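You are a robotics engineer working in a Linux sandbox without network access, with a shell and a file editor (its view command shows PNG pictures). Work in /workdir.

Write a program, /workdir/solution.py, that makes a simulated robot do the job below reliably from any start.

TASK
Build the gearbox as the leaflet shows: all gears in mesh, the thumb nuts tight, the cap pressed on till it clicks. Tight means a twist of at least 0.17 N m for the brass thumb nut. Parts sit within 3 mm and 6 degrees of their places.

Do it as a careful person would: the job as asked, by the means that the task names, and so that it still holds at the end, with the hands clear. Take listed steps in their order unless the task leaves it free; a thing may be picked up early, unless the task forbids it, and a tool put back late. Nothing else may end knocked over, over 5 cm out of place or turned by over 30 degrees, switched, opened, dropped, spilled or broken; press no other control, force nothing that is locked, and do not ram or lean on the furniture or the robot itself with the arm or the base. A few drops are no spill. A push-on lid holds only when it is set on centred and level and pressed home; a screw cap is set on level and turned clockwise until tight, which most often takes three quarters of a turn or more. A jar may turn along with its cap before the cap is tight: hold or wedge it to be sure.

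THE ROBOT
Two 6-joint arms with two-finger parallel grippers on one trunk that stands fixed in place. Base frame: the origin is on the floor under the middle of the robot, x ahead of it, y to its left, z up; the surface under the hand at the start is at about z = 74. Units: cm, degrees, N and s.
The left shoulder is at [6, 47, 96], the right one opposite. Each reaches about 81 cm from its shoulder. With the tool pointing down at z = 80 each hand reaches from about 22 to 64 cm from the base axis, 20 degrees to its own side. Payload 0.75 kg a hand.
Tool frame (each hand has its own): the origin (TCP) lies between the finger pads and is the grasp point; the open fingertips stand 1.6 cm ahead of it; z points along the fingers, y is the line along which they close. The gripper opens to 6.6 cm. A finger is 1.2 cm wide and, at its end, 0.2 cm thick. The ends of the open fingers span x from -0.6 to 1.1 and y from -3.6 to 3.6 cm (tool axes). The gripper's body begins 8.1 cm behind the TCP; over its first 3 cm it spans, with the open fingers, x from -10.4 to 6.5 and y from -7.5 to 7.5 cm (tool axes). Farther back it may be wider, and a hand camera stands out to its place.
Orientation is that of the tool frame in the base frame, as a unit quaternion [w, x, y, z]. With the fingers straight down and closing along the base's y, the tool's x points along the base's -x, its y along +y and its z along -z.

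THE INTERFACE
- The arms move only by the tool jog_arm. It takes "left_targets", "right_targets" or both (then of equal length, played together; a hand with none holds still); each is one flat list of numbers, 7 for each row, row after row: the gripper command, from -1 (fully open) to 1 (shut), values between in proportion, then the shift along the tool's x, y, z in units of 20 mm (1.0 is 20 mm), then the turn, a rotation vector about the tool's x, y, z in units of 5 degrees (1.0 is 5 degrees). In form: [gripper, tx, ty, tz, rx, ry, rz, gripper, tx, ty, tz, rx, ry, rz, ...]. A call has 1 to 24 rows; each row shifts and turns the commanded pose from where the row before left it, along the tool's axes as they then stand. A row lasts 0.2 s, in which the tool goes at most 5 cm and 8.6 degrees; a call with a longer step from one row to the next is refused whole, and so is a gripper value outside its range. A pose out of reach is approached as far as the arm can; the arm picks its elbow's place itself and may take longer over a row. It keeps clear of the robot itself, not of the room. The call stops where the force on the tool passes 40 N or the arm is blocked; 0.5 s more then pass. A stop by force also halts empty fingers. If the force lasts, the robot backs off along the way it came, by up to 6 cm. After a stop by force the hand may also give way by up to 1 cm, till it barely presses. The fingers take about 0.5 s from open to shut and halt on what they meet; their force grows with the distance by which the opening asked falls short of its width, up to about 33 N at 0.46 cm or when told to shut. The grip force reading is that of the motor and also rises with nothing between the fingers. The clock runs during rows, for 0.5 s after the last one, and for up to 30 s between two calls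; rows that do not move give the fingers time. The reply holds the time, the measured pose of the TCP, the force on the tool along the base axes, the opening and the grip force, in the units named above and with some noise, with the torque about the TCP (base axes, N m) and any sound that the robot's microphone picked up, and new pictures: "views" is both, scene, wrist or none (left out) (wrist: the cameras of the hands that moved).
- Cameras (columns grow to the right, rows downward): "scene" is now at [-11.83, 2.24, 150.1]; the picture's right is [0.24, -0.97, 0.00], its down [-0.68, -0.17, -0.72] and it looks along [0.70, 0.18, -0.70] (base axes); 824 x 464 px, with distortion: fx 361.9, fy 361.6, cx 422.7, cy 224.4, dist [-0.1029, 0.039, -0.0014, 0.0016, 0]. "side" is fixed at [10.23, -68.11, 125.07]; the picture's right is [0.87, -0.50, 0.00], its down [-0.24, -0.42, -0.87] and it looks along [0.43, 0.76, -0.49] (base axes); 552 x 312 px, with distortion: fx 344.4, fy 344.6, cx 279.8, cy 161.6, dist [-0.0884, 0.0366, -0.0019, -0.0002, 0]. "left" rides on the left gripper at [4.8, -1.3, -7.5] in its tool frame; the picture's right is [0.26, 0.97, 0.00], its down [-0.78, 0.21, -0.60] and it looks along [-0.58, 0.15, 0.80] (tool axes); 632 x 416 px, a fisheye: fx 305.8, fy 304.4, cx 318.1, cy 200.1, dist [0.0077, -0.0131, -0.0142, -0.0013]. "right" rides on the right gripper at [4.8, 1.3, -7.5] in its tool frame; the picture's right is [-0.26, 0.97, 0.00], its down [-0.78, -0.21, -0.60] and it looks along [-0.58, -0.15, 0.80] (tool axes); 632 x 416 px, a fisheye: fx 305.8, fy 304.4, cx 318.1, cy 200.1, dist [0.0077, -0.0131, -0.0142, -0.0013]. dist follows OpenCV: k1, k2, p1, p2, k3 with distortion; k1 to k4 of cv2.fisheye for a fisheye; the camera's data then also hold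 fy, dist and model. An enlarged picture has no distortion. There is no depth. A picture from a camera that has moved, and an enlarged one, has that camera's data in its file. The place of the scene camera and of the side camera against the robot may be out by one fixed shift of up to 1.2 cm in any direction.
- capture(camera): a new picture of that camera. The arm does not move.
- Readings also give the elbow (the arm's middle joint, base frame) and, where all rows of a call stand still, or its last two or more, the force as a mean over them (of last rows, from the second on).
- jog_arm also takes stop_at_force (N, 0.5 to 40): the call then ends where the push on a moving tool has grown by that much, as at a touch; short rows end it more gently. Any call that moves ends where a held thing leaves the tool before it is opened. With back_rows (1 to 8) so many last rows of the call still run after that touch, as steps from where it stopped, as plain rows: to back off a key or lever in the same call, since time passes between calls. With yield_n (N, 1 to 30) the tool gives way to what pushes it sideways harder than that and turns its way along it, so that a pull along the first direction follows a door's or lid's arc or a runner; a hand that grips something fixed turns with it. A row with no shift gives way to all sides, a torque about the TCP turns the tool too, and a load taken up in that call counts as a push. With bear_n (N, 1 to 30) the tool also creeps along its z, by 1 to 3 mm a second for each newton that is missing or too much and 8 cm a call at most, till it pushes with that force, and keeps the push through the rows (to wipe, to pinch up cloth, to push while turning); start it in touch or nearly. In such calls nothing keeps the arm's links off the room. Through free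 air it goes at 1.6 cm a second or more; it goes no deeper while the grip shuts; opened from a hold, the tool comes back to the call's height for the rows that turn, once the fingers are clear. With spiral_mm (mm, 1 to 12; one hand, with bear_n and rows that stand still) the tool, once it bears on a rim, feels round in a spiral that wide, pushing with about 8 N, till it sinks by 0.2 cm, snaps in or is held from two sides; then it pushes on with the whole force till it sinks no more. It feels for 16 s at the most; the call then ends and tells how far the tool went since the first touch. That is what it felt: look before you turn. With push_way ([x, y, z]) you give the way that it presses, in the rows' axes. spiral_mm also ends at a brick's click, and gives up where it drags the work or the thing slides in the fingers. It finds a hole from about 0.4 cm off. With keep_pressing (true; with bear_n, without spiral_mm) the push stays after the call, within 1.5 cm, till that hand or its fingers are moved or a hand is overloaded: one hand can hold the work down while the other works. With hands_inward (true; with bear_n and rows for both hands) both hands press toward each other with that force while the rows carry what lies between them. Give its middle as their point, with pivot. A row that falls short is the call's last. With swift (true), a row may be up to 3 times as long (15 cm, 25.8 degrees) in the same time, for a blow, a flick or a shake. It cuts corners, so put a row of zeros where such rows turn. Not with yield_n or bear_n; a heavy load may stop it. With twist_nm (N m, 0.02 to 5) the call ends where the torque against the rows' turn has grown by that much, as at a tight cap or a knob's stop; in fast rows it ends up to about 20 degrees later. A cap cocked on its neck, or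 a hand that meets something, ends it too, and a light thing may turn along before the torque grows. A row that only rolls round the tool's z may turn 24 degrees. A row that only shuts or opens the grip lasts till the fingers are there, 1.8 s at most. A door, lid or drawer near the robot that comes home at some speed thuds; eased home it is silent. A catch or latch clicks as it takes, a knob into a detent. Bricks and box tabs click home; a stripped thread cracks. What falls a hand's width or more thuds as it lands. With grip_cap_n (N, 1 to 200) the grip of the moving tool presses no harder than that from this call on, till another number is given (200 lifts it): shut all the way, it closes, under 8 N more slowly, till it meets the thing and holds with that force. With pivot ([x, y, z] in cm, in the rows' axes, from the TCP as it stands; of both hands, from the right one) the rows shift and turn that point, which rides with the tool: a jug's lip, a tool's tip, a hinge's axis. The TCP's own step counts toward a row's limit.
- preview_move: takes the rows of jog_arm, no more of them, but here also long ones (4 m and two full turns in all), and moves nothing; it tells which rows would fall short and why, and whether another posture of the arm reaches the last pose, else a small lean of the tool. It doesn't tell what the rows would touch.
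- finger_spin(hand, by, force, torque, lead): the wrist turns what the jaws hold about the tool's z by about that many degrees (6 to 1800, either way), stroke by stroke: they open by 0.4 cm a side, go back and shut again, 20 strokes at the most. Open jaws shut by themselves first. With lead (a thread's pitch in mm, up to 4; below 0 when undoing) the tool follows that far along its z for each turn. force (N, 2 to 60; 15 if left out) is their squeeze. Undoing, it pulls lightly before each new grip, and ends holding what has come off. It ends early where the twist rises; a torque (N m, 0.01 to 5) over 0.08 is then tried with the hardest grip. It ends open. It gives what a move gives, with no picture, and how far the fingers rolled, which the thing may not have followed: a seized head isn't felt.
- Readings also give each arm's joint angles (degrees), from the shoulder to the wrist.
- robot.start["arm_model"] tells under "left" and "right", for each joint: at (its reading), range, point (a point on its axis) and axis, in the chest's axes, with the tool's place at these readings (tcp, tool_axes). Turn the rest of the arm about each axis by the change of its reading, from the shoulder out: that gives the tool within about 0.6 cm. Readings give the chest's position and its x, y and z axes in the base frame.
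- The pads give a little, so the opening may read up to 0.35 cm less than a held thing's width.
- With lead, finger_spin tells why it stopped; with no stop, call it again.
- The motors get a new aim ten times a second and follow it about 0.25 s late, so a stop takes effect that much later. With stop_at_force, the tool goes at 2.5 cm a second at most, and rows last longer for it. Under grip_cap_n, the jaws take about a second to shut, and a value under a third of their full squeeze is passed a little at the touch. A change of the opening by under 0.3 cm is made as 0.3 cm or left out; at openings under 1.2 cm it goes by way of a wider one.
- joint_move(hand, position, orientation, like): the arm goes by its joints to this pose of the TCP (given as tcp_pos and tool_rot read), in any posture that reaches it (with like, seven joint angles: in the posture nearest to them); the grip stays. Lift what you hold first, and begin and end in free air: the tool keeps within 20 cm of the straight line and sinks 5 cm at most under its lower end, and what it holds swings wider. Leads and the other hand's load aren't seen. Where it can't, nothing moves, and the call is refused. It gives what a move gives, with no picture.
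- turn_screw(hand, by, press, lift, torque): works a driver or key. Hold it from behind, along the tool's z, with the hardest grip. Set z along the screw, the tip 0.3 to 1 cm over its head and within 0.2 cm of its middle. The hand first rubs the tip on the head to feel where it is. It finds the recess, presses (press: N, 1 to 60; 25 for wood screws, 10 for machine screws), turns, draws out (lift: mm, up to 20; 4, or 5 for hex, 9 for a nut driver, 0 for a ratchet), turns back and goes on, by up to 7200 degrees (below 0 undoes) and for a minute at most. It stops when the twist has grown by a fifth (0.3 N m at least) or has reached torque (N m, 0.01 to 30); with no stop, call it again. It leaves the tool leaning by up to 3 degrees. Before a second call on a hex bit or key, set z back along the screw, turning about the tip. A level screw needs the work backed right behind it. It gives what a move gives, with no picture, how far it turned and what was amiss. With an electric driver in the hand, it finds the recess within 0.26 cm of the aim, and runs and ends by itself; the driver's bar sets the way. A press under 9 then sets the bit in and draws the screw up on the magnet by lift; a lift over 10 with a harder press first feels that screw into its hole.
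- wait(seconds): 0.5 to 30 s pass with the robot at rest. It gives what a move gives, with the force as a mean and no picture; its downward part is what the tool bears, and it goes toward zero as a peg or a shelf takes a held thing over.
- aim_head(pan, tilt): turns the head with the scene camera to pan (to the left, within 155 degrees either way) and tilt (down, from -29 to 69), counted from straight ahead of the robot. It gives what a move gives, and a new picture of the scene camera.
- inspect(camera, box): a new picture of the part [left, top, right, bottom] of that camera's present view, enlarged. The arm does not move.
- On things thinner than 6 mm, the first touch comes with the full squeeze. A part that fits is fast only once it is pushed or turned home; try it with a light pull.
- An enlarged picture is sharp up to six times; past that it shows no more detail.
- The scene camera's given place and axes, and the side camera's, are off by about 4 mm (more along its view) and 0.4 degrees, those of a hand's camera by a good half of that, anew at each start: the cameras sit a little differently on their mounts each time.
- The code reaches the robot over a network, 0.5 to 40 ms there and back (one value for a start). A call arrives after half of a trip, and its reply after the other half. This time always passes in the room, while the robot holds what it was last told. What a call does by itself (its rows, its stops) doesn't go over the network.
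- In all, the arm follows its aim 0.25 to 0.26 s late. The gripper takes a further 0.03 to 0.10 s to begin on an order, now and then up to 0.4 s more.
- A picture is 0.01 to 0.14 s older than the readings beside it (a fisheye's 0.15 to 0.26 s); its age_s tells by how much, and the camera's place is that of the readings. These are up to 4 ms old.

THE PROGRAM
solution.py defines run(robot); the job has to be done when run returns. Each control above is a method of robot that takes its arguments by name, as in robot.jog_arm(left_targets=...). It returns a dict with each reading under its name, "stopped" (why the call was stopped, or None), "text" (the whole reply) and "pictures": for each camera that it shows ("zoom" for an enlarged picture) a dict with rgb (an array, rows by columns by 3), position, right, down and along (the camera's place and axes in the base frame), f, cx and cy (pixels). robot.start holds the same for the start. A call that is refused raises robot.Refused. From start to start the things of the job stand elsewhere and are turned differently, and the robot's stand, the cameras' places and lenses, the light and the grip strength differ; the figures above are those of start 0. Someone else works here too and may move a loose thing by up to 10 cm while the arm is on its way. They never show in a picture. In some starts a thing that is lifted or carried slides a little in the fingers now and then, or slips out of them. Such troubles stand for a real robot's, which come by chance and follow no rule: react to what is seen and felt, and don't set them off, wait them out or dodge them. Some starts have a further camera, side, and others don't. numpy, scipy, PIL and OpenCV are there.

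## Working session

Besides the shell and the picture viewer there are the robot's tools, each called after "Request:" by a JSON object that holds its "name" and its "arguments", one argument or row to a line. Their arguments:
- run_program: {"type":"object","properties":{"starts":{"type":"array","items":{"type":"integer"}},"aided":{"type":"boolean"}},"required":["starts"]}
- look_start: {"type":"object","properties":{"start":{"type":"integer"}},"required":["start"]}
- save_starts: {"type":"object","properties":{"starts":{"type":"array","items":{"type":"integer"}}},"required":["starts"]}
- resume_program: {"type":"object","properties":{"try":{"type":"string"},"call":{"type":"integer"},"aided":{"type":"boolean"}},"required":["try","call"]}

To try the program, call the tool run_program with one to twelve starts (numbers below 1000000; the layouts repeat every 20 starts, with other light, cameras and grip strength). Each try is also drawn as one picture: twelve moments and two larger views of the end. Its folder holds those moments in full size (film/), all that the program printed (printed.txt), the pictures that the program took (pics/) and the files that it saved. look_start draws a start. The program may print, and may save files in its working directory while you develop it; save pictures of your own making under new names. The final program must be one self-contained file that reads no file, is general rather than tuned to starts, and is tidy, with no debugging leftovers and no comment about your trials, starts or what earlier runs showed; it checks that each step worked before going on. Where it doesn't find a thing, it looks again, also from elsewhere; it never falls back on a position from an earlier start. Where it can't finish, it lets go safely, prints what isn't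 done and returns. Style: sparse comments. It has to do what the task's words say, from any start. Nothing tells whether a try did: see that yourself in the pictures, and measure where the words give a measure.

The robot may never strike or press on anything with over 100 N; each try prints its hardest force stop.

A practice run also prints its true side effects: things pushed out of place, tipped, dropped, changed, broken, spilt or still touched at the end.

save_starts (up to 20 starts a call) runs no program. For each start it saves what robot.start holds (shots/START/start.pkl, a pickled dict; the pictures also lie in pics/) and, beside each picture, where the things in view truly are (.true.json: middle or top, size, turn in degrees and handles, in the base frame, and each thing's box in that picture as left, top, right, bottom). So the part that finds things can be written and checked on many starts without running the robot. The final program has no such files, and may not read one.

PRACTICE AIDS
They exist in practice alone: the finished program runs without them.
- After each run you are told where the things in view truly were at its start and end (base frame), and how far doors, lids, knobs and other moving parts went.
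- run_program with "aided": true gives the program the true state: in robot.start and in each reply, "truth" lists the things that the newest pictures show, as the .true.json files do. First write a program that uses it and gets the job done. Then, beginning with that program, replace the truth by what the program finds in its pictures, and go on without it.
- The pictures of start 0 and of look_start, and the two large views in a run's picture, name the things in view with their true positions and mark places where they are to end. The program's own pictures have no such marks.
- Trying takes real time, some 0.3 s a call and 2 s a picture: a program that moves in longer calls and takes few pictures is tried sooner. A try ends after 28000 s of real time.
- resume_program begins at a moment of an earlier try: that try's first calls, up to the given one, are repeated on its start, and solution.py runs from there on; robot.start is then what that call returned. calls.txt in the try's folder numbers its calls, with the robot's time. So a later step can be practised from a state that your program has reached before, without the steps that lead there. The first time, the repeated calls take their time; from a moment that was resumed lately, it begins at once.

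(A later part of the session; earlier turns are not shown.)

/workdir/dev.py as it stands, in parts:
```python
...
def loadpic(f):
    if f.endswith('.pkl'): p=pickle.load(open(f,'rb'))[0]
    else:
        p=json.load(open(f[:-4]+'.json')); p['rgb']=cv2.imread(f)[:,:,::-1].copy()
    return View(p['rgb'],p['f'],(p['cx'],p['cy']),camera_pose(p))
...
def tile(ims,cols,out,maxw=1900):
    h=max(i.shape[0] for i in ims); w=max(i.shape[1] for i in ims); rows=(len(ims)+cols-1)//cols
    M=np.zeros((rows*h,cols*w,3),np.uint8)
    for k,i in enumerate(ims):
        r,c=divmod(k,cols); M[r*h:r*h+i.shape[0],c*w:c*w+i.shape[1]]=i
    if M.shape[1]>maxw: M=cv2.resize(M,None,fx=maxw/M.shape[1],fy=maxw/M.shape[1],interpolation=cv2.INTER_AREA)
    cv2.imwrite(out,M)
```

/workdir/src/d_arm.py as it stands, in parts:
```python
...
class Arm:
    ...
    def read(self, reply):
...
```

Request:
{"name": "run_program", "arguments": {
  "starts": [101,102,103,104,105,106,107,108,109,110],
  "aided": true
}}

```text
start 101: the program ran to its end; ended at 36 s after 36 calls; force stops 0; side effects: none; picture: runs/017_start101/film.png
truly, at the start (base frame, cm): gearbox base middle [52.4, -5.0, 76.9], turned -83.0 degrees; skate bearing middle [35.1, -16.4, 75.5], turned -96.0 degrees; skate bearing middle [34.6, -21.8, 75.5], turned -96.0 degrees; skate bearing middle [34.1, -27.2, 75.5], turned -96.0 degrees; skate bearing middle [33.5, -32.6, 75.5], turned -96.0 degrees; ring gear middle [51.8, 16.7, 74.6], turned -106.0 degrees; planet gear middle [31.8, 1.3, 75.1], turned -70.0 degrees; planet gear middle [30.3, -6.3, 75.1], turned -10.0 degrees; planet gear middle [37.6, -7.2, 75.1], turned 24.0 degrees; sun gear middle [37.8, 18.5, 77.6], turned -90.0 degrees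; three-armed cover middle [52.2, -29.7, 75.1], turned -89.0 degrees; hand crank middle [38.4, 3.8, 75.7], turned -103.0 degrees; brass thumb nut middle [44.0, -19.8, 74.8], turned -115.0 degrees; brass thumb nut middle [42.4, -36.7, 74.8], turned 113.0 degrees; brass thumb nut middle [42.8, -31.9, 74.8], turned -18.0 degrees; shaft cap middle [36.1, 11.0, 74.7], turned 23.0 degrees
truly, at the end (base frame, cm): gearbox base middle [52.4, -5.0, 76.9], turned -83.0 degrees; skate bearing middle [35.1, -16.4, 75.5], turned -96.0 degrees; skate bearing middle [34.6, -21.8, 75.5], turned -96.0 degrees; skate bearing middle [34.1, -27.2, 75.5], turned -96.0 degrees; skate bearing middle [33.5, -32.6, 75.5], turned -96.0 degrees; ring gear middle [51.8, 16.7, 74.6], turned -106.0 degrees; planet gear middle [31.8, 1.3, 75.1], turned -70.0 degrees; planet gear middle [30.3, -6.3, 75.1], turned -10.0 degrees; planet gear middle [37.6, -7.2, 75.1], turned 24.0 degrees; sun gear middle [37.8, 18.5, 77.6], turned -90.0 degrees; three-armed cover middle [52.2, -29.7, 75.1], turned -89.0 degrees; hand crank middle [38.4, 3.8, 75.7], turned -103.0 degrees; brass thumb nut middle [44.0, -19.8, 74.8], turned -115.0 degrees; brass thumb nut middle [42.4, -36.7, 74.8], turned 113.0 degrees; brass thumb nut middle [42.8, -31.9, 74.8], turned -18.0 degrees; shaft cap middle [36.1, 11.0, 74.7], turned 23.0 degrees

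start 102: the program ran to its end; ended at 37 s after 36 calls; force stops 0; side effects: none; picture: runs/017_start102/film.png
truly, at the start (base frame, cm): gearbox base middle [50.5, 3.9, 76.9], turned -90.0 degrees; skate bearing middle [29.7, -7.0, 75.5], turned -91.0 degrees; skate bearing middle [29.7, -12.4, 75.5], turned -91.0 degrees; skate bearing middle [29.6, -17.8, 75.5], turned -91.0 degrees; skate bearing middle [29.5, -23.2, 75.5], turned -91.0 degrees; ring gear middle [52.6, 22.8, 74.6], turned -77.0 degrees; planet gear middle [35.9, 27.5, 75.1], turned -89.0 degrees; planet gear middle [31.9, 13.0, 75.1], turned -108.0 degrees; planet gear middle [37.6, 5.2, 75.1], turned -151.0 degrees; sun gear middle [39.5, 20.3, 77.6], turned -107.0 degrees; three-armed cover middle [49.5, -16.6, 75.1], turned 175.0 degrees; hand crank middle [38.8, -3.1, 75.7], turned -74.0 degrees; brass thumb nut middle [39.7, -11.5, 74.8], turned -20.0 degrees; brass thumb nut middle [60.7, -23.6, 74.8], turned 109.0 degrees; brass thumb nut middle [38.2, -23.0, 74.8], turned -137.0 degrees; shaft cap middle [61.5, -15.0, 74.7], turned 53.0 degrees
truly, at the end (base frame, cm): gearbox base middle [50.5, 3.9, 76.9], turned -90.0 degrees; skate bearing middle [29.7, -7.0, 75.5], turned -91.0 degrees; skate bearing middle [29.7, -12.4, 75.5], turned -91.0 degrees; skate bearing middle [29.6, -17.8, 75.5], turned -91.0 degrees; skate bearing middle [29.5, -23.2, 75.5], turned -91.0 degrees; ring gear middle [52.6, 22.8, 74.6], turned -77.0 degrees; planet gear middle [35.9, 27.5, 75.1], turned -89.0 degrees; planet gear middle [31.9, 13.0, 75.1], turned -108.0 degrees; planet gear middle [37.6, 5.2, 75.1], turned -151.0 degrees; sun gear middle [39.5, 20.3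, 77.6], turned -107.0 degrees; three-armed cover middle [49.5, -16.6, 75.1], turned 175.0 degrees; hand crank middle [38.8, -3.1, 75.7], turned -74.0 degrees; brass thumb nut middle [39.7, -11.5, 74.8], turned -20.0 degrees; brass thumb nut middle [60.7, -23.6, 74.8], turned 109.0 degrees; brass thumb nut middle [38.2, -23.0, 74.8], turned -137.0 degrees; shaft cap middle [61.5, -15.0, 74.7], turned 53.0 degrees

start 103: the program ran to its end; ended at 36 s after 36 calls; force stops 0; side effects: none; picture: runs/017_start103/film.png
truly, at the start (base frame, cm): gearbox base middle [51.7, 2.3, 76.9], turned -88.0 degrees; skate bearing middle [30.5, -7.6, 75.5], turned -80.0 degrees; skate bearing middle [31.5, -12.9, 75.5], turned -80.0 degrees; skate bearing middle [32.4, -18.3, 75.5], turned -80.0 degrees; skate bearing middle [33.4, -23.6, 75.5], turned -80.0 degrees; ring gear middle [52.8, 19.9, 74.6], turned -89.0 degrees; planet gear middle [40.8, 28.3, 75.1], turned 59.0 degrees; planet gear middle [57.7, 32.7, 75.1], turned -105.0 degrees; planet gear middle [33.3, 13.9, 75.1], turned 77.0 degrees; sun gear middle [34.9, 3.2, 77.6], turned 131.0 degrees; three-armed cover middle [53.5, -17.2, 75.1], turned -81.0 degrees; hand crank middle [40.0, 12.6, 75.7], turned -95.0 degrees; brass thumb nut middle [41.1, -13.8, 74.8], turned 34.0 degrees; brass thumb nut middle [40.2, -20.8, 74.8], turned 165.0 degrees; brass thumb nut middle [36.6, -28.5, 74.8], turned -178.0 degrees; shaft cap middle [40.6, -5.5, 74.7], turned -166.0 degrees
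truly, at the end (base frame, cm): gearbox base middle [51.7, 2.3, 76.9], turned -88.0 degrees; skate bearing middle [30.5, -7.6, 75.5], turned -80.0 degrees; skate bearing middle [31.5, -12.9, 75.5], turned -80.0 degrees; skate bearing middle [32.4, -18.3, 75.5], turned -80.0 degrees; skate bearing middle [33.4, -23.6, 75.5], turned -80.0 degrees; ring gear middle [52.8, 19.9, 74.6], turned -89.0 degrees; planet gear middle [40.8, 28.3, 75.1], turned 59.0 degrees; planet gear middle [57.7, 32.7, 75.1], turned -105.0 degrees; planet gear middle [33.3, 13.9, 75.1], turned 77.0 degrees; sun gear middle [34.9, 3.2, 77.6], turned 131.0 degrees; three-armed cover middle [53.5, -17.2, 75.1], turned -81.0 degrees; hand crank middle [40.0, 12.6, 75.7], turned -95.0 degrees; brass thumb nut middle [41.1, -13.8, 74.8], turned 34.0 degrees; brass thumb nut middle [40.2, -20.8, 74.8], turned 165.0 degrees; brass thumb nut middle [36.6, -28.5, 74.8], turned -178.0 degrees; shaft cap middle [40.6, -5.5, 74.7], turned -166.0 degrees

start 104: the program ran to its end; ended at 35 s after 36 calls; force stops 0; side effects: none; picture: runs/017_start104/film.png
truly, at the start (base frame, cm): gearbox base middle [55.5, -1.4, 76.9], turned -91.0 degrees; skate bearing middle [34.9, -12.5, 75.5], turned -83.0 degrees; skate bearing middle [35.6, -17.9, 75.5], turned -83.0 degrees; skate bearing middle [36.3, -23.2, 75.5], turned -83.0 degrees; skate bearing middle [37.0, -28.6, 75.5], turned -83.0 degrees; ring gear middle [57.2, 20.0, 74.6], turned -108.0 degrees; planet gear middle [36.8, 21.6, 75.1], turned -73.0 degrees; planet gear middle [38.3, 14.9, 75.1], turned -85.0 degrees; planet gear middle [38.1, -4.1, 75.1], turned 145.0 degrees; sun gear middle [43.9, 21.6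, 77.6], turned -87.0 degrees; three-armed cover middle [53.0, -22.6, 75.1], turned -86.0 degrees; hand crank middle [44.8, 6.6, 75.7], turned -97.0 degrees; brass thumb nut middle [64.3, -15.1, 74.8], turned 166.0 degrees; brass thumb nut middle [48.2, -33.1, 74.8], turned -46.0 degrees; brass thumb nut middle [42.6, -15.0, 74.8], turned -172.0 degrees; shaft cap middle [43.6, -27.0, 74.7], turned 154.0 degrees
truly, at the end (base frame, cm): gearbox base middle [55.5, -1.4, 76.9], turned -91.0 degrees; skate bearing middle [34.9, -12.5, 75.5], turned -83.0 degrees; skate bearing middle [35.6, -17.9, 75.5], turned -83.0 degrees; skate bearing middle [36.3, -23.2, 75.5], turned -83.0 degrees; skate bearing middle [37.0, -28.6, 75.5], turned -83.0 degrees; ring gear middle [57.2, 20.0, 74.6], turned -108.0 degrees; planet gear middle [36.8, 21.6, 75.1], turned -73.0 degrees; planet gear middle [38.3, 14.9, 75.1], turned -85.0 degrees; planet gear middle [38.1, -4.1, 75.1], turned 145.0 degrees; sun gear middle [43.9, 21.6, 77.6], turned -87.0 degrees; three-armed cover middle [53.0, -22.6, 75.1], turned -86.0 degrees; hand crank middle [44.8, 6.6, 75.7], turned -97.0 degrees; brass thumb nut middle [64.3, -15.1, 74.8], turned 166.0 degrees; brass thumb nut middle [48.2, -33.1, 74.8], turned -46.0 degrees; brass thumb nut middle [42.6, -15.0, 74.8], turned -172.0 degrees; shaft cap middle [43.6, -27.0, 74.7], turned 154.0 degrees

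start 105: the program ran to its end; ended at 37 s after 36 calls; force stops 0; side effects: none; picture: runs/017_start105/film.png
truly, at the start (base frame, cm): gearbox base middle [46.5, 4.8, 76.9], turned -79.0 degrees; skate bearing middle [28.3, 2.7, 75.5], turned -100.0 degrees; skate bearing middle [27.3, -2.6, 75.5], turned -100.0 degrees; skate bearing middle [26.4, -7.9, 75.5], turned -100.0 degrees; skate bearing middle [25.4, -13.2, 75.5], turned -100.0 degrees; ring gear middle [49.1, 29.8, 74.6], turned 5.0 degrees; planet gear middle [27.0, 32.9, 75.1], turned -46.0 degrees; planet gear middle [26.5, 25.7, 75.1], turned -102.0 degrees; planet gear middle [26.7, 18.5, 75.1], turned -90.0 degrees; sun gear middle [35.4, 31.1, 77.6], turned 40.0 degrees; three-armed cover middle [43.0, -15.1, 75.1], turned 26.0 degrees; hand crank middle [34.3, 17.7, 75.7], turned -92.0 degrees; brass thumb nut middle [52.5, 18.7, 74.8], turned -65.0 degrees; brass thumb nut middle [28.8, 9.0, 74.8], turned 90.0 degrees; brass thumb nut middle [34.0, 10.5, 74.8], turned -117.0 degrees; shaft cap middle [54.3, -9.7, 74.7], turned 152.0 degrees
truly, at the end (base frame, cm): gearbox base middle [46.5, 4.8, 76.9], turned -79.0 degrees; skate bearing middle [28.3, 2.7, 75.5], turned -100.0 degrees; skate bearing middle [27.3, -2.6, 75.5], turned -100.0 degrees; skate bearing middle [26.4, -7.9, 75.5], turned -100.0 degrees; skate bearing middle [25.4, -13.2, 75.5], turned -100.0 degrees; ring gear middle [49.1, 29.8, 74.6], turned 5.0 degrees; planet gear middle [27.0, 32.9, 75.1], turned -46.0 degrees; planet gear middle [26.5, 25.7, 75.1], turned -102.0 degrees; planet gear middle [26.7, 18.5, 75.1], turned -90.0 degrees; sun gear middle [35.4, 31.1, 77.6],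 turned 40.0 degrees; three-armed cover middle [43.0, -15.1, 75.1], turned 26.0 degrees; hand crank middle [34.3, 17.7, 75.7], turned -92.0 degrees; brass thumb nut middle [52.5, 18.7, 74.8], turned -65.0 degrees; brass thumb nut middle [28.8, 9.0, 74.8], turned 90.0 degrees; brass thumb nut middle [34.0, 10.5, 74.8], turned -117.0 degrees; shaft cap middle [54.3, -9.7, 74.7], turned 152.0 degrees

start 106: the program ran to its end; ended at 36 s after 36 calls; force stops 0; side effects: none; picture: runs/017_start106/film.png
truly, at the start (base frame, cm): gearbox base middle [51.8, -8.2, 76.9], turned -94.0 degrees; skate bearing middle [30.0, -19.7, 75.5], turned -89.0 degrees; skate bearing middle [30.1, -25.1, 75.5], turned -89.0 degrees; skate bearing middle [30.2, -30.5, 75.5], turned -89.0 degrees; skate bearing middle [30.3, -35.9, 75.5], turned -89.0 degrees; ring gear middle [51.3, 10.7, 74.6], turned -81.0 degrees; planet gear middle [47.2, 23.2, 75.1], turned 77.0 degrees; planet gear middle [31.6, -7.0, 75.1], turned 20.0 degrees; planet gear middle [38.6, -10.8, 75.1], turned 159.0 degrees; sun gear middle [31.6, 14.3, 77.6], turned 126.0 degrees; three-armed cover middle [51.3, -29.6, 75.1], turned -94.0 degrees; hand crank middle [38.3, 2.3, 75.7], turned 52.0 degrees; brass thumb nut middle [40.2, -37.5, 74.8], turned -148.0 degrees; brass thumb nut middle [60.4, -22.8, 74.8], turned -109.0 degrees; brass thumb nut middle [37.6, -30.1, 74.8], turned 60.0 degrees; shaft cap middle [37.4, -19.5, 74.7], turned -9.0 degrees
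truly, at the end (base frame, cm): gearbox base middle [51.8, -8.2, 76.9], turned -94.0 degrees; skate bearing middle [30.0, -19.7, 75.5], turned -89.0 degrees; skate bearing middle [30.1, -25.1, 75.5], turned -89.0 degrees; skate bearing middle [30.2, -30.5, 75.5], turned -89.0 degrees; skate bearing middle [30.3, -35.9, 75.5], turned -89.0 degrees; ring gear middle [51.3, 10.7, 74.6], turned -81.0 degrees; planet gear middle [47.2, 23.2, 75.1], turned 77.0 degrees; planet gear middle [31.6, -7.0, 75.1], turned 20.0 degrees; planet gear middle [38.6, -10.8, 75.1], turned 159.0 degrees; sun gear middle [31.6, 14.3, 77.6], turned 126.0 degrees; three-armed cover middle [51.3, -29.6, 75.1], turned -94.0 degrees; hand crank middle [38.3, 2.3, 75.7], turned 52.0 degrees; brass thumb nut middle [40.2, -37.5, 74.8], turned -148.0 degrees; brass thumb nut middle [60.4, -22.8, 74.8], turned -109.0 degrees; brass thumb nut middle [37.6, -30.1, 74.8], turned 60.0 degrees; shaft cap middle [37.4, -19.5, 74.7], turned -9.0 degrees

start 107: the program ran to its end; ended at 36 s after 36 calls; force stops 0; side effects: none; picture: runs/017_start107/film.png
truly, at the start (base frame, cm): gearbox base middle [51.4, -8.8, 76.9], turned -94.0 degrees; skate bearing middle [38.7, -25.4, 75.5], turned -110.0 degrees; skate bearing middle [36.8, -30.5, 75.5], turned -110.0 degrees; skate bearing middle [35.0, -35.5, 75.5], turned -110.0 degrees; skate bearing middle [33.1, -40.6, 75.5], turned -110.0 degrees; ring gear middle [52.4, 14.4, 74.6], turned 69.0 degrees; planet gear middle [31.2, 12.1, 75.1], turned -68.0 degrees; planet gear middle [37.7, 13.8, 75.1], turned 89.0 degrees; planet gear middle [31.9, -4.3, 75.1], turned -88.0 degrees; sun gear middle [31.9, -15.1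, 77.6], turned 45.0 degrees; three-armed cover middle [49.5, -28.1, 75.1], turned 94.0 degrees; hand crank middle [38.3, -5.4, 75.7], turned -87.0 degrees; brass thumb nut middle [57.2, -41.1, 74.8], turned 70.0 degrees; brass thumb nut middle [60.7, -33.2, 74.8], turned -57.0 degrees; brass thumb nut middle [59.9, -25.1, 74.8], turned -31.0 degrees; shaft cap middle [30.2, 2.5, 74.7], turned 9.0 degrees
truly, at the end (base frame, cm): gearbox base middle [51.4, -8.8, 76.9], turned -94.0 degrees; skate bearing middle [38.7, -25.4, 75.5], turned -110.0 degrees; skate bearing middle [36.8, -30.5, 75.5], turned -110.0 degrees; skate bearing middle [35.0, -35.5, 75.5], turned -110.0 degrees; skate bearing middle [33.1, -40.6, 75.5], turned -110.0 degrees; ring gear middle [52.4, 14.4, 74.6], turned 69.0 degrees; planet gear middle [31.2, 12.1, 75.1], turned -68.0 degrees; planet gear middle [37.7, 13.8, 75.1], turned 89.0 degrees; planet gear middle [31.9, -4.3, 75.1], turned -88.0 degrees; sun gear middle [31.9, -15.1, 77.6], turned 45.0 degrees; three-armed cover middle [49.5, -28.1, 75.1], turned 94.0 degrees; hand crank middle [38.3, -5.4, 75.7], turned -87.0 degrees; brass thumb nut middle [57.2, -41.1, 74.8], turned 70.0 degrees; brass thumb nut middle [60.7, -33.2, 74.8], turned -57.0 degrees; brass thumb nut middle [59.9, -25.1, 74.8], turned -31.0 degrees; shaft cap middle [30.2, 2.5, 74.7], turned 9.0 degrees

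start 108: the program ran to its end; ended at 37 s after 36 calls; force stops 0; side effects: none; picture: runs/017_start108/film.png
truly, at the start (base frame, cm): gearbox base middle [57.5, 2.4, 76.9], turned -82.0 degrees; skate bearing middle [37.7, -7.1, 75.5], turned -84.0 degrees; skate bearing middle [38.2, -12.5, 75.5], turned -84.0 degrees; skate bearing middle [38.8, -17.9, 75.5], turned -84.0 degrees; skate bearing middle [39.3, -23.2, 75.5], turned -84.0 degrees; ring gear middle [55.7, 24.2, 74.6], turned 95.0 degrees; planet gear middle [35.4, 22.5, 75.1], turned 8.0 degrees; planet gear middle [38.0, 13.5, 75.1], turned 58.0 degrees; planet gear middle [37.7, 5.2, 75.1], turned 74.0 degrees; sun gear middle [44.2, 23.3, 77.6], turned -9.0 degrees; three-armed cover middle [55.3, -16.7, 75.1], turned 92.0 degrees; hand crank middle [44.4, 14.0, 75.7], turned -91.0 degrees; brass thumb nut middle [40.6, -28.7, 74.8], turned 85.0 degrees; brass thumb nut middle [44.2, -14.5, 74.8], turned -169.0 degrees; brass thumb nut middle [45.8, 3.5, 74.8], turned 37.0 degrees; shaft cap middle [65.7, 17.0, 74.7], turned 92.0 degrees
truly, at the end (base frame, cm): gearbox base middle [57.5, 2.4, 76.9], turned -82.0 degrees; skate bearing middle [37.7, -7.1, 75.5], turned -84.0 degrees; skate bearing middle [38.2, -12.5, 75.5], turned -84.0 degrees; skate bearing middle [38.8, -17.9, 75.5], turned -84.0 degrees; skate bearing middle [39.3, -23.2, 75.5], turned -84.0 degrees; ring gear middle [55.7, 24.2, 74.6], turned 95.0 degrees; planet gear middle [35.4, 22.5, 75.1], turned 8.0 degrees; planet gear middle [38.0, 13.5, 75.1], turned 58.0 degrees; planet gear middle [37.7, 5.2, 75.1], turned 74.0 degrees; sun gear middle [44.2, 23.3, 77.6], turned -9.0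 degrees; three-armed cover middle [55.3, -16.7, 75.1], turned 92.0 degrees; hand crank middle [44.4, 14.0, 75.7], turned -91.0 degrees; brass thumb nut middle [40.6, -28.7, 74.8], turned 85.0 degrees; brass thumb nut middle [44.2, -14.5, 74.8], turned -169.0 degrees; brass thumb nut middle [45.8, 3.5, 74.8], turned 37.0 degrees; shaft cap middle [65.7, 17.0, 74.7], turned 92.0 degrees

start 109: the program ran to its end; ended at 35 s after 36 calls; force stops 0; side effects: none; picture: runs/017_start109/film.png
truly, at the start (base frame, cm): gearbox base middle [47.4, 7.1, 76.9], turned -78.0 degrees; skate bearing middle [27.1, -5.1, 75.5], turned -83.0 degrees; skate bearing middle [27.8, -10.5, 75.5], turned -83.0 degrees; skate bearing middle [28.4, -15.9, 75.5], turned -83.0 degrees; skate bearing middle [29.0, -21.2, 75.5], turned -83.0 degrees; ring gear middle [47.4, 27.2, 74.6], turned -82.0 degrees; planet gear middle [31.4, 21.5, 75.1], turned -82.0 degrees; planet gear middle [34.7, 9.3, 75.1], turned -177.0 degrees; planet gear middle [27.3, 1.3, 75.1], turned -41.0 degrees; sun gear middle [26.5, 33.8, 77.6], turned -148.0 degrees; three-armed cover middle [51.1, -14.8, 75.1], turned -85.0 degrees; hand crank middle [34.3, 33.9, 75.7], turned 178.0 degrees; brass thumb nut middle [42.0, -23.4, 74.8], turned -127.0 degrees; brass thumb nut middle [35.4, 15.1, 74.8], turned 81.0 degrees; brass thumb nut middle [34.7, -14.2, 74.8], turned -129.0 degrees; shaft cap middle [30.6, 14.6, 74.7], turned 58.0 degrees
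truly, at the end (base frame, cm): gearbox base middle [47.4, 7.1, 76.9], turned -78.0 degrees; skate bearing middle [27.1, -5.1, 75.5], turned -83.0 degrees; skate bearing middle [27.8, -10.5, 75.5], turned -83.0 degrees; skate bearing middle [28.4, -15.9, 75.5], turned -83.0 degrees; skate bearing middle [29.0, -21.2, 75.5], turned -83.0 degrees; ring gear middle [47.4, 27.2, 74.6], turned -82.0 degrees; planet gear middle [31.4, 21.5, 75.1], turned -82.0 degrees; planet gear middle [34.7, 9.3, 75.1], turned -177.0 degrees; planet gear middle [27.3, 1.3, 75.1], turned -41.0 degrees; sun gear middle [26.5, 33.8, 77.6], turned -148.0 degrees; three-armed cover middle [51.1, -14.8, 75.1], turned -85.0 degrees; hand crank middle [34.3, 33.9, 75.7], turned 178.0 degrees; brass thumb nut middle [42.0, -23.4, 74.8], turned -127.0 degrees; brass thumb nut middle [35.4, 15.1, 74.8], turned 81.0 degrees; brass thumb nut middle [34.7, -14.2, 74.8], turned -129.0 degrees; shaft cap middle [30.6, 14.6, 74.7], turned 58.0 degrees

start 110: the program ran to its end; ended at 36 s after 36 calls; force stops 0; side effects: none; picture: runs/017_start110/film.png
truly, at the start (base frame, cm): gearbox base middle [53.5, 5.3, 76.9], turned -92.0 degrees; skate bearing middle [30.6, -10.7, 75.5], turned -89.0 degrees; skate bearing middle [30.7, -16.1, 75.5], turned -89.0 degrees; skate bearing middle [30.8, -21.5, 75.5], turned -89.0 degrees; skate bearing middle [30.9, -26.9, 75.5], turned -89.0 degrees; ring gear middle [54.2, 23.9, 74.6], turned -101.0 degrees; planet gear middle [41.2, 13.1, 75.1], turned 170.0 degrees; planet gear middle [32.2, 25.1, 75.1], turned -100.0 degrees; planet gear middle [37.4, -9.7, 75.1], turned 82.0 degrees; sun gear middle [33.7, 18.2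, 77.6], turned 81.0 degrees; three-armed cover middle [50.4, -13.2, 75.1], turned -91.0 degrees; hand crank middle [40.1, -1.6, 75.7], turned 13.0 degrees; brass thumb nut middle [30.1, -4.7, 74.8], turned 26.0 degrees; brass thumb nut middle [45.5, -28.5, 74.8], turned -102.0 degrees; brass thumb nut middle [41.6, -20.0, 74.8], turned -65.0 degrees; shaft cap middle [35.1, 9.2, 74.7], turned 37.0 degrees
truly, at the end (base frame, cm): gearbox base middle [53.5, 5.3, 76.9], turned -92.0 degrees; skate bearing middle [30.6, -10.7, 75.5], turned -89.0 degrees; skate bearing middle [30.7, -16.1, 75.5], turned -89.0 degrees; skate bearing middle [30.8, -21.5, 75.5], turned -89.0 degrees; skate bearing middle [30.9, -26.9, 75.5], turned -89.0 degrees; ring gear middle [54.2, 23.9, 74.6], turned -101.0 degrees; planet gear middle [41.2, 13.1, 75.1], turned 170.0 degrees; planet gear middle [32.2, 25.1, 75.1], turned -100.0 degrees; planet gear middle [37.4, -9.7, 75.1], turned 82.0 degrees; sun gear middle [33.7, 18.2, 77.6], turned 81.0 degrees; three-armed cover middle [50.4, -13.2, 75.1], turned -91.0 degrees; hand crank middle [40.1, -1.6, 75.7], turned 13.0 degrees; brass thumb nut middle [30.1, -4.7, 74.8], turned 26.0 degrees; brass thumb nut middle [45.5, -28.5, 74.8], turned -102.0 degrees; brass thumb nut middle [41.6, -20.0, 74.8], turned -65.0 degrees; shaft cap middle [35.1, 9.2, 74.7], turned 37.0 degrees
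```

Request:
{"name": "run_program", "arguments": {
  "starts": [111,112,113,114,115,116,117,118,119],
  "aided": true
}}

```text
start 111: the program ran to its end; ended at 36 s after 36 calls; force stops 0; side effects: none; picture: runs/018_start111/film.png
truly, at the start (base frame, cm): gearbox base middle [56.5, 0.7, 76.9], turned -94.0 degrees; skate bearing middle [34.6, -12.8, 75.5], turned -91.0 degrees; skate bearing middle [34.5, -18.2, 75.5], turned -91.0 degrees; skate bearing middle [34.4, -23.5, 75.5], turned -91.0 degrees; skate bearing middle [34.2, -28.9, 75.5], turned -91.0 degrees; ring gear middle [52.3, 22.1, 74.6], turned 163.0 degrees; planet gear middle [39.0, 21.8, 75.1], turned 102.0 degrees; planet gear middle [36.8, 15.4, 75.1], turned -85.0 degrees; planet gear middle [36.5, 5.8, 75.1], turned 114.0 degrees; sun gear middle [43.9, -3.5, 77.6], turned -130.0 degrees; three-armed cover middle [57.4, -18.9, 75.1], turned 74.0 degrees; hand crank middle [44.6, 7.1, 75.7], turned -90.0 degrees; brass thumb nut middle [46.5, -18.3, 74.8], turned 101.0 degrees; brass thumb nut middle [44.8, -26.3, 74.8], turned -71.0 degrees; brass thumb nut middle [42.5, -32.0, 74.8], turned -160.0 degrees; shaft cap middle [37.0, -5.5, 74.7], turned -79.0 degrees
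truly, at the end (base frame, cm): gearbox base middle [56.5, 0.7, 76.9], turned -94.0 degrees; skate bearing middle [34.6, -12.8, 75.5], turned -91.0 degrees; skate bearing middle [34.5, -18.2, 75.5], turned -91.0 degrees; skate bearing middle [34.4, -23.5, 75.5], turned -91.0 degrees; skate bearing middle [34.2, -28.9, 75.5], turned -91.0 degrees; ring gear middle [52.3, 22.1, 74.6], turned 163.0 degrees; planet gear middle [39.0, 21.8, 75.1], turned 102.0 degrees; planet gear middle [36.8, 15.4, 75.1], turned -85.0 degrees; planet gear middle [36.5, 5.8, 75.1], turned 114.0 degrees; sun gear middle [43.9, -3.5, 77.6], turned -130.0 degrees; three-armed cover middle [57.4, -18.9, 75.1], turned 74.0 degrees; hand crank middle [44.6, 7.1, 75.7], turned -90.0 degrees; brass thumb nut middle [46.5, -18.3, 74.8], turned 101.0 degrees; brass thumb nut middle [44.8, -26.3, 74.8], turned -71.0 degrees; brass thumb nut middle [42.5, -32.0, 74.8], turned -160.0 degrees; shaft cap middle [37.0, -5.5, 74.7], turned -79.0 degrees

start 112: the program ran to its end; ended at 37 s after 36 calls; force stops 0; side effects: none; picture: runs/018_start112/film.png
truly, at the start (base frame, cm): gearbox base middle [52.6, -5.2, 76.9], turned -88.0 degrees; skate bearing middle [31.8, -13.0, 75.5], turned -97.0 degrees; skate bearing middle [31.1, -18.3, 75.5], turned -97.0 degrees; skate bearing middle [30.4, -23.7, 75.5], turned -97.0 degrees; skate bearing middle [29.8, -29.0, 75.5], turned -97.0 degrees; ring gear middle [52.7, 22.8, 74.6], turned -93.0 degrees; planet gear middle [50.0, 9.2, 75.1], turned -9.0 degrees; planet gear middle [32.4, 18.9, 75.1], turned 119.0 degrees; planet gear middle [36.5, -4.6, 75.1], turned 85.0 degrees; sun gear middle [40.6, 13.0,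 77.6], turned -125.0 degrees; three-armed cover middle [54.2, -28.0, 75.1], turned -3.0 degrees; hand crank middle [32.2, 5.3, 75.7], turned 131.0 degrees; brass thumb nut middle [38.1, -23.7, 74.8], turned -113.0 degrees; brass thumb nut middle [37.7, -12.1, 74.8], turned -122.0 degrees; brass thumb nut middle [44.8, -18.3, 74.8], turned 104.0 degrees; shaft cap middle [42.7, 19.5, 74.7], turned 14.0 degrees
truly, at the end (base frame, cm): gearbox base middle [52.6, -5.2, 76.9], turned -88.0 degrees; skate bearing middle [31.8, -13.0, 75.5], turned -97.0 degrees; skate bearing middle [31.1, -18.3, 75.5], turned -97.0 degrees; skate bearing middle [30.4, -23.7, 75.5], turned -97.0 degrees; skate bearing middle [29.8, -29.0, 75.5], turned -97.0 degrees; ring gear middle [52.7, 22.8, 74.6], turned -93.0 degrees; planet gear middle [50.0, 9.2, 75.1], turned -9.0 degrees; planet gear middle [32.4, 18.9, 75.1], turned 119.0 degrees; planet gear middle [36.5, -4.6, 75.1], turned 85.0 degrees; sun gear middle [40.6, 13.0, 77.6], turned -125.0 degrees; three-armed cover middle [54.2, -28.0, 75.1], turned -3.0 degrees; hand crank middle [32.2, 5.3, 75.7], turned 131.0 degrees; brass thumb nut middle [38.1, -23.7, 74.8], turned -113.0 degrees; brass thumb nut middle [37.7, -12.1, 74.8], turned -122.0 degrees; brass thumb nut middle [44.8, -18.3, 74.8], turned 104.0 degrees; shaft cap middle [42.7, 19.5, 74.7], turned 14.0 degrees

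start 113: the program ran to its end; ended at 36 s after 36 calls; force stops 0; side effects: none; picture: runs/018_start113/film.png
truly, at the start (base frame, cm): gearbox base middle [53.2, 8.0, 76.9], turned -81.0 degrees; skate bearing middle [29.3, -3.8, 75.5], turned -90.0 degrees; skate bearing middle [29.3, -9.2, 75.5], turned -90.0 degrees; skate bearing middle [29.2, -14.6, 75.5], turned -90.0 degrees; skate bearing middle [29.2, -20.0, 75.5], turned -90.0 degrees; ring gear middle [52.9, 25.9, 74.6], turned -89.0 degrees; planet gear middle [31.9, 31.2, 75.1], turned -86.0 degrees; planet gear middle [54.9, 37.2, 75.1], turned -22.0 degrees; planet gear middle [32.5, 23.3, 75.1], turned 107.0 degrees; sun gear middle [42.2, 28.9, 77.6], turned -82.0 degrees; three-armed cover middle [55.0, -12.1, 75.1], turned 10.0 degrees; hand crank middle [33.5, 13.7, 75.7], turned -73.0 degrees; brass thumb nut middle [36.5, -1.6, 74.8], turned -99.0 degrees; brass thumb nut middle [44.4, -20.5, 74.8], turned -172.0 degrees; brass thumb nut middle [37.3, -7.9, 74.8], turned 51.0 degrees; shaft cap middle [39.4, 12.0, 74.7], turned -112.0 degrees
truly, at the end (base frame, cm): gearbox base middle [53.2, 8.0, 76.9], turned -81.0 degrees; skate bearing middle [29.3, -3.8, 75.5], turned -90.0 degrees; skate bearing middle [29.3, -9.2, 75.5], turned -90.0 degrees; skate bearing middle [29.2, -14.6, 75.5], turned -90.0 degrees; skate bearing middle [29.2, -20.0, 75.5], turned -90.0 degrees; ring gear middle [52.9, 25.9, 74.6], turned -89.0 degrees; planet gear middle [31.9, 31.2, 75.1], turned -86.0 degrees; planet gear middle [54.9, 37.2, 75.1], turned -22.0 degrees; planet gear middle [32.5, 23.3, 75.1], turned 107.0 degrees; sun gear middle [42.2, 28.9, 77.6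], turned -82.0 degrees; three-armed cover middle [55.0, -12.1, 75.1], turned 10.0 degrees; hand crank middle [33.5, 13.7, 75.7], turned -73.0 degrees; brass thumb nut middle [36.5, -1.6, 74.8], turned -99.0 degrees; brass thumb nut middle [44.4, -20.5, 74.8], turned -172.0 degrees; brass thumb nut middle [37.3, -7.9, 74.8], turned 51.0 degrees; shaft cap middle [39.4, 12.0, 74.7], turned -112.0 degrees

start 114: the program ran to its end; ended at 37 s after 36 calls; force stops 0; side effects: none; picture: runs/018_start114/film.png
truly, at the start (base frame, cm): gearbox base middle [50.5, 2.4, 76.9], turned -90.0 degrees; skate bearing middle [32.0, -7.9, 75.5], turned -90.0 degrees; skate bearing middle [32.0, -13.3, 75.5], turned -90.0 degrees; skate bearing middle [32.0, -18.7, 75.5], turned -90.0 degrees; skate bearing middle [32.0, -24.1, 75.5], turned -90.0 degrees; ring gear middle [52.4, 27.5, 74.6], turned -177.0 degrees; planet gear middle [33.6, 28.9, 75.1], turned 14.0 degrees; planet gear middle [40.2, 23.1, 75.1], turned 101.0 degrees; planet gear middle [39.2, -11.5, 75.1], turned -134.0 degrees; sun gear middle [38.9, 14.1, 77.6], turned 106.0 degrees; three-armed cover middle [52.3, -20.4, 75.1], turned 135.0 degrees; hand crank middle [33.2, 5.4, 75.7], turned 41.0 degrees; brass thumb nut middle [30.2, -3.6, 74.8], turned -178.0 degrees; brass thumb nut middle [59.6, -9.5, 74.8], turned 89.0 degrees; brass thumb nut middle [40.6, -22.1, 74.8], turned -74.0 degrees; shaft cap middle [36.9, -5.0, 74.7], turned 92.0 degrees
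truly, at the end (base frame, cm): gearbox base middle [50.5, 2.4, 76.9], turned -90.0 degrees; skate bearing middle [32.0, -7.9, 75.5], turned -90.0 degrees; skate bearing middle [32.0, -13.3, 75.5], turned -90.0 degrees; skate bearing middle [32.0, -18.7, 75.5], turned -90.0 degrees; skate bearing middle [32.0, -24.1, 75.5], turned -90.0 degrees; ring gear middle [52.4, 27.5, 74.6], turned -177.0 degrees; planet gear middle [33.6, 28.9, 75.1], turned 14.0 degrees; planet gear middle [40.2, 23.1, 75.1], turned 101.0 degrees; planet gear middle [39.2, -11.5, 75.1], turned -134.0 degrees; sun gear middle [38.9, 14.1, 77.6], turned 106.0 degrees; three-armed cover middle [52.3, -20.4, 75.1], turned 135.0 degrees; hand crank middle [33.2, 5.4, 75.7], turned 41.0 degrees; brass thumb nut middle [30.2, -3.6, 74.8], turned -178.0 degrees; brass thumb nut middle [59.6, -9.5, 74.8], turned 89.0 degrees; brass thumb nut middle [40.6, -22.1, 74.8], turned -74.0 degrees; shaft cap middle [36.9, -5.0, 74.7], turned 92.0 degrees

start 115: the program ran to its end; ended at 36 s after 36 calls; force stops 0; side effects: none; picture: runs/018_start115/film.png
truly, at the start (base frame, cm): gearbox base middle [53.2, -7.3, 76.9], turned -82.0 degrees; skate bearing middle [38.4, -21.1, 75.5], turned -117.0 degrees; skate bearing middle [35.9, -25.9, 75.5], turned -117.0 degrees; skate bearing middle [33.5, -30.7, 75.5], turned -117.0 degrees; skate bearing middle [31.0, -35.5, 75.5], turned -117.0 degrees; ring gear middle [51.3, 10.9, 74.6], turned -92.0 degrees; planet gear middle [38.5, -11.9, 75.1], turned 73.0 degrees; planet gear middle [30.5, 3.0, 75.1], turned 102.0 degrees; planet gear middle [32.1, 12.4, 75.1], turned 84.0 degrees; sun gear middle [39.2, 6.7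, 77.6], turned 31.0 degrees; three-armed cover middle [52.9, -24.8, 75.1], turned 5.0 degrees; hand crank middle [55.7, 22.4, 75.7], turned 10.0 degrees; brass thumb nut middle [35.3, -2.9, 74.8], turned 33.0 degrees; brass thumb nut middle [31.2, -8.1, 74.8], turned 69.0 degrees; brass thumb nut middle [48.4, -38.2, 74.8], turned -1.0 degrees; shaft cap middle [32.3, -16.2, 74.7], turned 4.0 degrees
truly, at the end (base frame, cm): gearbox base middle [53.2, -7.3, 76.9], turned -82.0 degrees; skate bearing middle [38.4, -21.1, 75.5], turned -117.0 degrees; skate bearing middle [35.9, -25.9, 75.5], turned -117.0 degrees; skate bearing middle [33.5, -30.7, 75.5], turned -117.0 degrees; skate bearing middle [31.0, -35.5, 75.5], turned -117.0 degrees; ring gear middle [51.3, 10.9, 74.6], turned -92.0 degrees; planet gear middle [38.5, -11.9, 75.1], turned 73.0 degrees; planet gear middle [30.5, 3.0, 75.1], turned 102.0 degrees; planet gear middle [32.1, 12.4, 75.1], turned 84.0 degrees; sun gear middle [39.2, 6.7, 77.6], turned 31.0 degrees; three-armed cover middle [52.9, -24.8, 75.1], turned 5.0 degrees; hand crank middle [55.7, 22.4, 75.7], turned 10.0 degrees; brass thumb nut middle [35.3, -2.9, 74.8], turned 33.0 degrees; brass thumb nut middle [31.2, -8.1, 74.8], turned 69.0 degrees; brass thumb nut middle [48.4, -38.2, 74.8], turned -1.0 degrees; shaft cap middle [32.3, -16.2, 74.7], turned 4.0 degrees

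start 116: the program ran to its end; ended at 36 s after 36 calls; force stops 0; side effects: none; picture: runs/018_start116/film.png
truly, at the start (base frame, cm): gearbox base middle [53.6, 2.3, 76.9], turned -92.0 degrees; skate bearing middle [30.8, -4.2, 75.5], turned -80.0 degrees; skate bearing middle [31.7, -9.5, 75.5], turned -80.0 degrees; skate bearing middle [32.6, -14.8, 75.5], turned -80.0 degrees; skate bearing middle [33.6, -20.1, 75.5], turned -80.0 degrees; ring gear middle [51.0, 21.0, 74.6], turned -90.0 degrees; planet gear middle [29.9, 26.2, 75.1], turned -91.0 degrees; planet gear middle [41.3, -0.1, 75.1], turned -160.0 degrees; planet gear middle [32.6, 8.9, 75.1], turned 114.0 degrees; sun gear middle [50.7, 33.4, 77.6], turned -167.0 degrees; three-armed cover middle [54.2, -22.7, 75.1], turned 28.0 degrees; hand crank middle [40.0, 10.7, 75.7], turned -105.0 degrees; brass thumb nut middle [59.0, -9.9, 74.8], turned -13.0 degrees; brass thumb nut middle [54.7, -11.7, 74.8], turned 83.0 degrees; brass thumb nut middle [40.0, -20.9, 74.8], turned 18.0 degrees; shaft cap middle [41.4, -10.3, 74.7], turned -51.0 degrees
truly, at the end (base frame, cm): gearbox base middle [53.6, 2.3, 76.9], turned -92.0 degrees; skate bearing middle [30.8, -4.2, 75.5], turned -80.0 degrees; skate bearing middle [31.7, -9.5, 75.5], turned -80.0 degrees; skate bearing middle [32.6, -14.8, 75.5], turned -80.0 degrees; skate bearing middle [33.6, -20.1, 75.5], turned -80.0 degrees; ring gear middle [51.0, 21.0, 74.6], turned -90.0 degrees; planet gear middle [29.9, 26.2, 75.1], turned -91.0 degrees; planet gear middle [41.3, -0.1, 75.1], turned -160.0 degrees; planet gear middle [32.6, 8.9, 75.1], turned 114.0 degrees; sun gear middle [50.7, 33.4, 77.6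], turned -167.0 degrees; three-armed cover middle [54.2, -22.7, 75.1], turned 28.0 degrees; hand crank middle [40.0, 10.7, 75.7], turned -105.0 degrees; brass thumb nut middle [59.0, -9.9, 74.8], turned -13.0 degrees; brass thumb nut middle [54.7, -11.7, 74.8], turned 83.0 degrees; brass thumb nut middle [40.0, -20.9, 74.8], turned 18.0 degrees; shaft cap middle [41.4, -10.3, 74.7], turned -51.0 degrees

start 117: the program ran to its end; ended at 37 s after 36 calls; force stops 0; side effects: none; picture: runs/018_start117/film.png
truly, at the start (base frame, cm): gearbox base middle [50.5, -7.6, 76.9], turned -90.0 degrees; skate bearing middle [30.1, -19.9, 75.5], turned -89.0 degrees; skate bearing middle [30.3, -25.3, 75.5], turned -89.0 degrees; skate bearing middle [30.4, -30.7, 75.5], turned -89.0 degrees; skate bearing middle [30.5, -36.1, 75.5], turned -89.0 degrees; ring gear middle [52.4, 11.7, 74.6], turned -101.0 degrees; planet gear middle [31.7, 10.1, 75.1], turned -110.0 degrees; planet gear middle [31.1, -9.3, 75.1], turned 58.0 degrees; planet gear middle [39.9, 8.8, 75.1], turned -55.0 degrees; sun gear middle [39.8, 18.9, 77.6], turned 15.0 degrees; three-armed cover middle [55.1, -32.3, 75.1], turned 10.0 degrees; hand crank middle [38.0, -4.6, 75.7], turned -85.0 degrees; brass thumb nut middle [37.7, -17.3, 74.8], turned 82.0 degrees; brass thumb nut middle [55.6, -22.8, 74.8], turned 152.0 degrees; brass thumb nut middle [42.4, -23.8, 74.8], turned -84.0 degrees; shaft cap middle [46.6, -22.2, 74.7], turned 60.0 degrees
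truly, at the end (base frame, cm): gearbox base middle [50.5, -7.6, 76.9], turned -90.0 degrees; skate bearing middle [30.1, -19.9, 75.5], turned -89.0 degrees; skate bearing middle [30.3, -25.3, 75.5], turned -89.0 degrees; skate bearing middle [30.4, -30.7, 75.5], turned -89.0 degrees; skate bearing middle [30.5, -36.1, 75.5], turned -89.0 degrees; ring gear middle [52.4, 11.7, 74.6], turned -101.0 degrees; planet gear middle [31.7, 10.1, 75.1], turned -110.0 degrees; planet gear middle [31.1, -9.3, 75.1], turned 58.0 degrees; planet gear middle [39.9, 8.8, 75.1], turned -55.0 degrees; sun gear middle [39.8, 18.9, 77.6], turned 15.0 degrees; three-armed cover middle [55.1, -32.3, 75.1], turned 10.0 degrees; hand crank middle [38.0, -4.6, 75.7], turned -85.0 degrees; brass thumb nut middle [37.7, -17.3, 74.8], turned 82.0 degrees; brass thumb nut middle [55.6, -22.8, 74.8], turned 152.0 degrees; brass thumb nut middle [42.4, -23.8, 74.8], turned -84.0 degrees; shaft cap middle [46.6, -22.2, 74.7], turned 60.0 degrees

start 118: the program ran to its end; ended at 36 s after 36 calls; force stops 0; side effects: none; picture: runs/018_start118/film.png
truly, at the start (base frame, cm): gearbox base middle [52.2, 0.9, 76.9], turned -2.0 degrees; skate bearing middle [29.5, -2.2, 75.5], turned -82.0 degrees; skate bearing middle [30.2, -7.6, 75.5], turned -82.0 degrees; skate bearing middle [31.0, -12.9, 75.5], turned -82.0 degrees; skate bearing middle [31.7, -18.3, 75.5], turned -82.0 degrees; ring gear middle [52.0, 28.5, 74.6], turned -139.0 degrees; planet gear middle [36.6, 28.9, 75.1], turned 101.0 degrees; planet gear middle [32.8, 20.1, 75.1], turned -177.0 degrees; planet gear middle [32.6, 6.9, 75.1], turned 53.0 degrees; sun gear middle [39.2, 22.0, 77.6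], turned -90.0 degrees; three-armed cover middle [52.3, -20.6, 75.1], turned -68.0 degrees; hand crank middle [39.7, 12.6, 75.7], turned -80.0 degrees; brass thumb nut middle [49.7, -9.7, 74.8], turned 4.0 degrees; brass thumb nut middle [40.1, -18.6, 74.8], turned -74.0 degrees; brass thumb nut middle [38.0, -23.9, 74.8], turned -95.0 degrees; shaft cap middle [38.5, 4.8, 74.7], turned -5.0 degrees
truly, at the end (base frame, cm): gearbox base middle [52.2, 0.9, 76.9], turned -2.0 degrees; skate bearing middle [29.5, -2.2, 75.5], turned -82.0 degrees; skate bearing middle [30.2, -7.6, 75.5], turned -82.0 degrees; skate bearing middle [31.0, -12.9, 75.5], turned -82.0 degrees; skate bearing middle [31.7, -18.3, 75.5], turned -82.0 degrees; ring gear middle [52.0, 28.5, 74.6], turned -139.0 degrees; planet gear middle [36.6, 28.9, 75.1], turned 101.0 degrees; planet gear middle [32.8, 20.1, 75.1], turned -177.0 degrees; planet gear middle [32.6, 6.9, 75.1], turned 53.0 degrees; sun gear middle [39.2, 22.0, 77.6], turned -90.0 degrees; three-armed cover middle [52.3, -20.6, 75.1], turned -68.0 degrees; hand crank middle [39.7, 12.6, 75.7], turned -80.0 degrees; brass thumb nut middle [49.7, -9.7, 74.8], turned 4.0 degrees; brass thumb nut middle [40.1, -18.6, 74.8], turned -74.0 degrees; brass thumb nut middle [38.0, -23.9, 74.8], turned -95.0 degrees; shaft cap middle [38.5, 4.8, 74.7], turned -5.0 degrees

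start 119: the program ran to its end; ended at 36 s after 36 calls; force stops 0; side effects: none; picture: runs/018_start119/film.png
truly, at the start (base frame, cm): gearbox base middle [55.5, -2.6, 76.9], turned -90.0 degrees; skate bearing middle [42.5, -13.8, 75.5], turned -87.0 degrees; skate bearing middle [42.8, -19.2, 75.5], turned -87.0 degrees; skate bearing middle [43.1, -24.6, 75.5], turned -87.0 degrees; skate bearing middle [43.5, -30.0, 75.5], turned -87.0 degrees; ring gear middle [56.5, 16.6, 74.6], turned -160.0 degrees; planet gear middle [40.3, 22.4, 75.1], turned 110.0 degrees; planet gear middle [39.7, -7.1, 75.1], turned 94.0 degrees; planet gear middle [37.3, 5.5, 75.1], turned -68.0 degrees; sun gear middle [39.0, -1.2, 77.6], turned 175.0 degrees; three-armed cover middle [55.0, -27.7, 75.1], turned 33.0 degrees; hand crank middle [43.3, 8.7, 75.7], turned -87.0 degrees; brass thumb nut middle [64.5, -15.2, 74.8], turned 28.0 degrees; brass thumb nut middle [53.4, -16.7, 74.8], turned -26.0 degrees; brass thumb nut middle [58.8, -16.4, 74.8], turned -12.0 degrees; shaft cap middle [37.7, 14.5, 74.7], turned -130.0 degrees
truly, at the end (base frame, cm): gearbox base middle [55.5, -2.6, 76.9], turned -90.0 degrees; skate bearing middle [42.5, -13.8, 75.5], turned -87.0 degrees; skate bearing middle [42.8, -19.2, 75.5], turned -87.0 degrees; skate bearing middle [43.1, -24.6, 75.5], turned -87.0 degrees; skate bearing middle [43.5, -30.0, 75.5], turned -87.0 degrees; ring gear middle [56.5, 16.6, 74.6], turned -160.0 degrees; planet gear middle [40.3, 22.4, 75.1], turned 110.0 degrees; planet gear middle [39.7, -7.1, 75.1], turned 94.0 degrees; planet gear middle [37.3, 5.5, 75.1], turned -68.0 degrees; sun gear middle [39.0, -1.2,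 77.6], turned 175.0 degrees; three-armed cover middle [55.0, -27.7, 75.1], turned 33.0 degrees; hand crank middle [43.3, 8.7, 75.7], turned -87.0 degrees; brass thumb nut middle [64.5, -15.2, 74.8], turned 28.0 degrees; brass thumb nut middle [53.4, -16.7, 74.8], turned -26.0 degrees; brass thumb nut middle [58.8, -16.4, 74.8], turned -12.0 degrees; shaft cap middle [37.7, 14.5, 74.7], turned -130.0 degrees
```

```bash
cd /workdir; mkdir -p data; for s in $(seq 100 119); do d=$(ls -d runs/*_start$s | tail -1); mkdir -p data/$s; cp $d/*.pkl data/$s/; done; ls data/101
cat > t10.py <<'E'
exec(open('dev.py').read())
ims=[]
for s in (101,104,107,110,113,118):
    v=loadpic(f'data/{s}/scene.pkl'); ims.append(v.rgb[:,:,::-1])
tile(ims,2,'v/pan6.png',1900)
E
python3 t10.py; df -h . | tail -1
```

```text
left0.pkl
left1.pkl
left2.pkl
left3.pkl
right0.pkl
right1.pkl
right2.pkl
right3.pkl
scene.pkl
/dev/vda        252G  2.9G   79G   4% /
```

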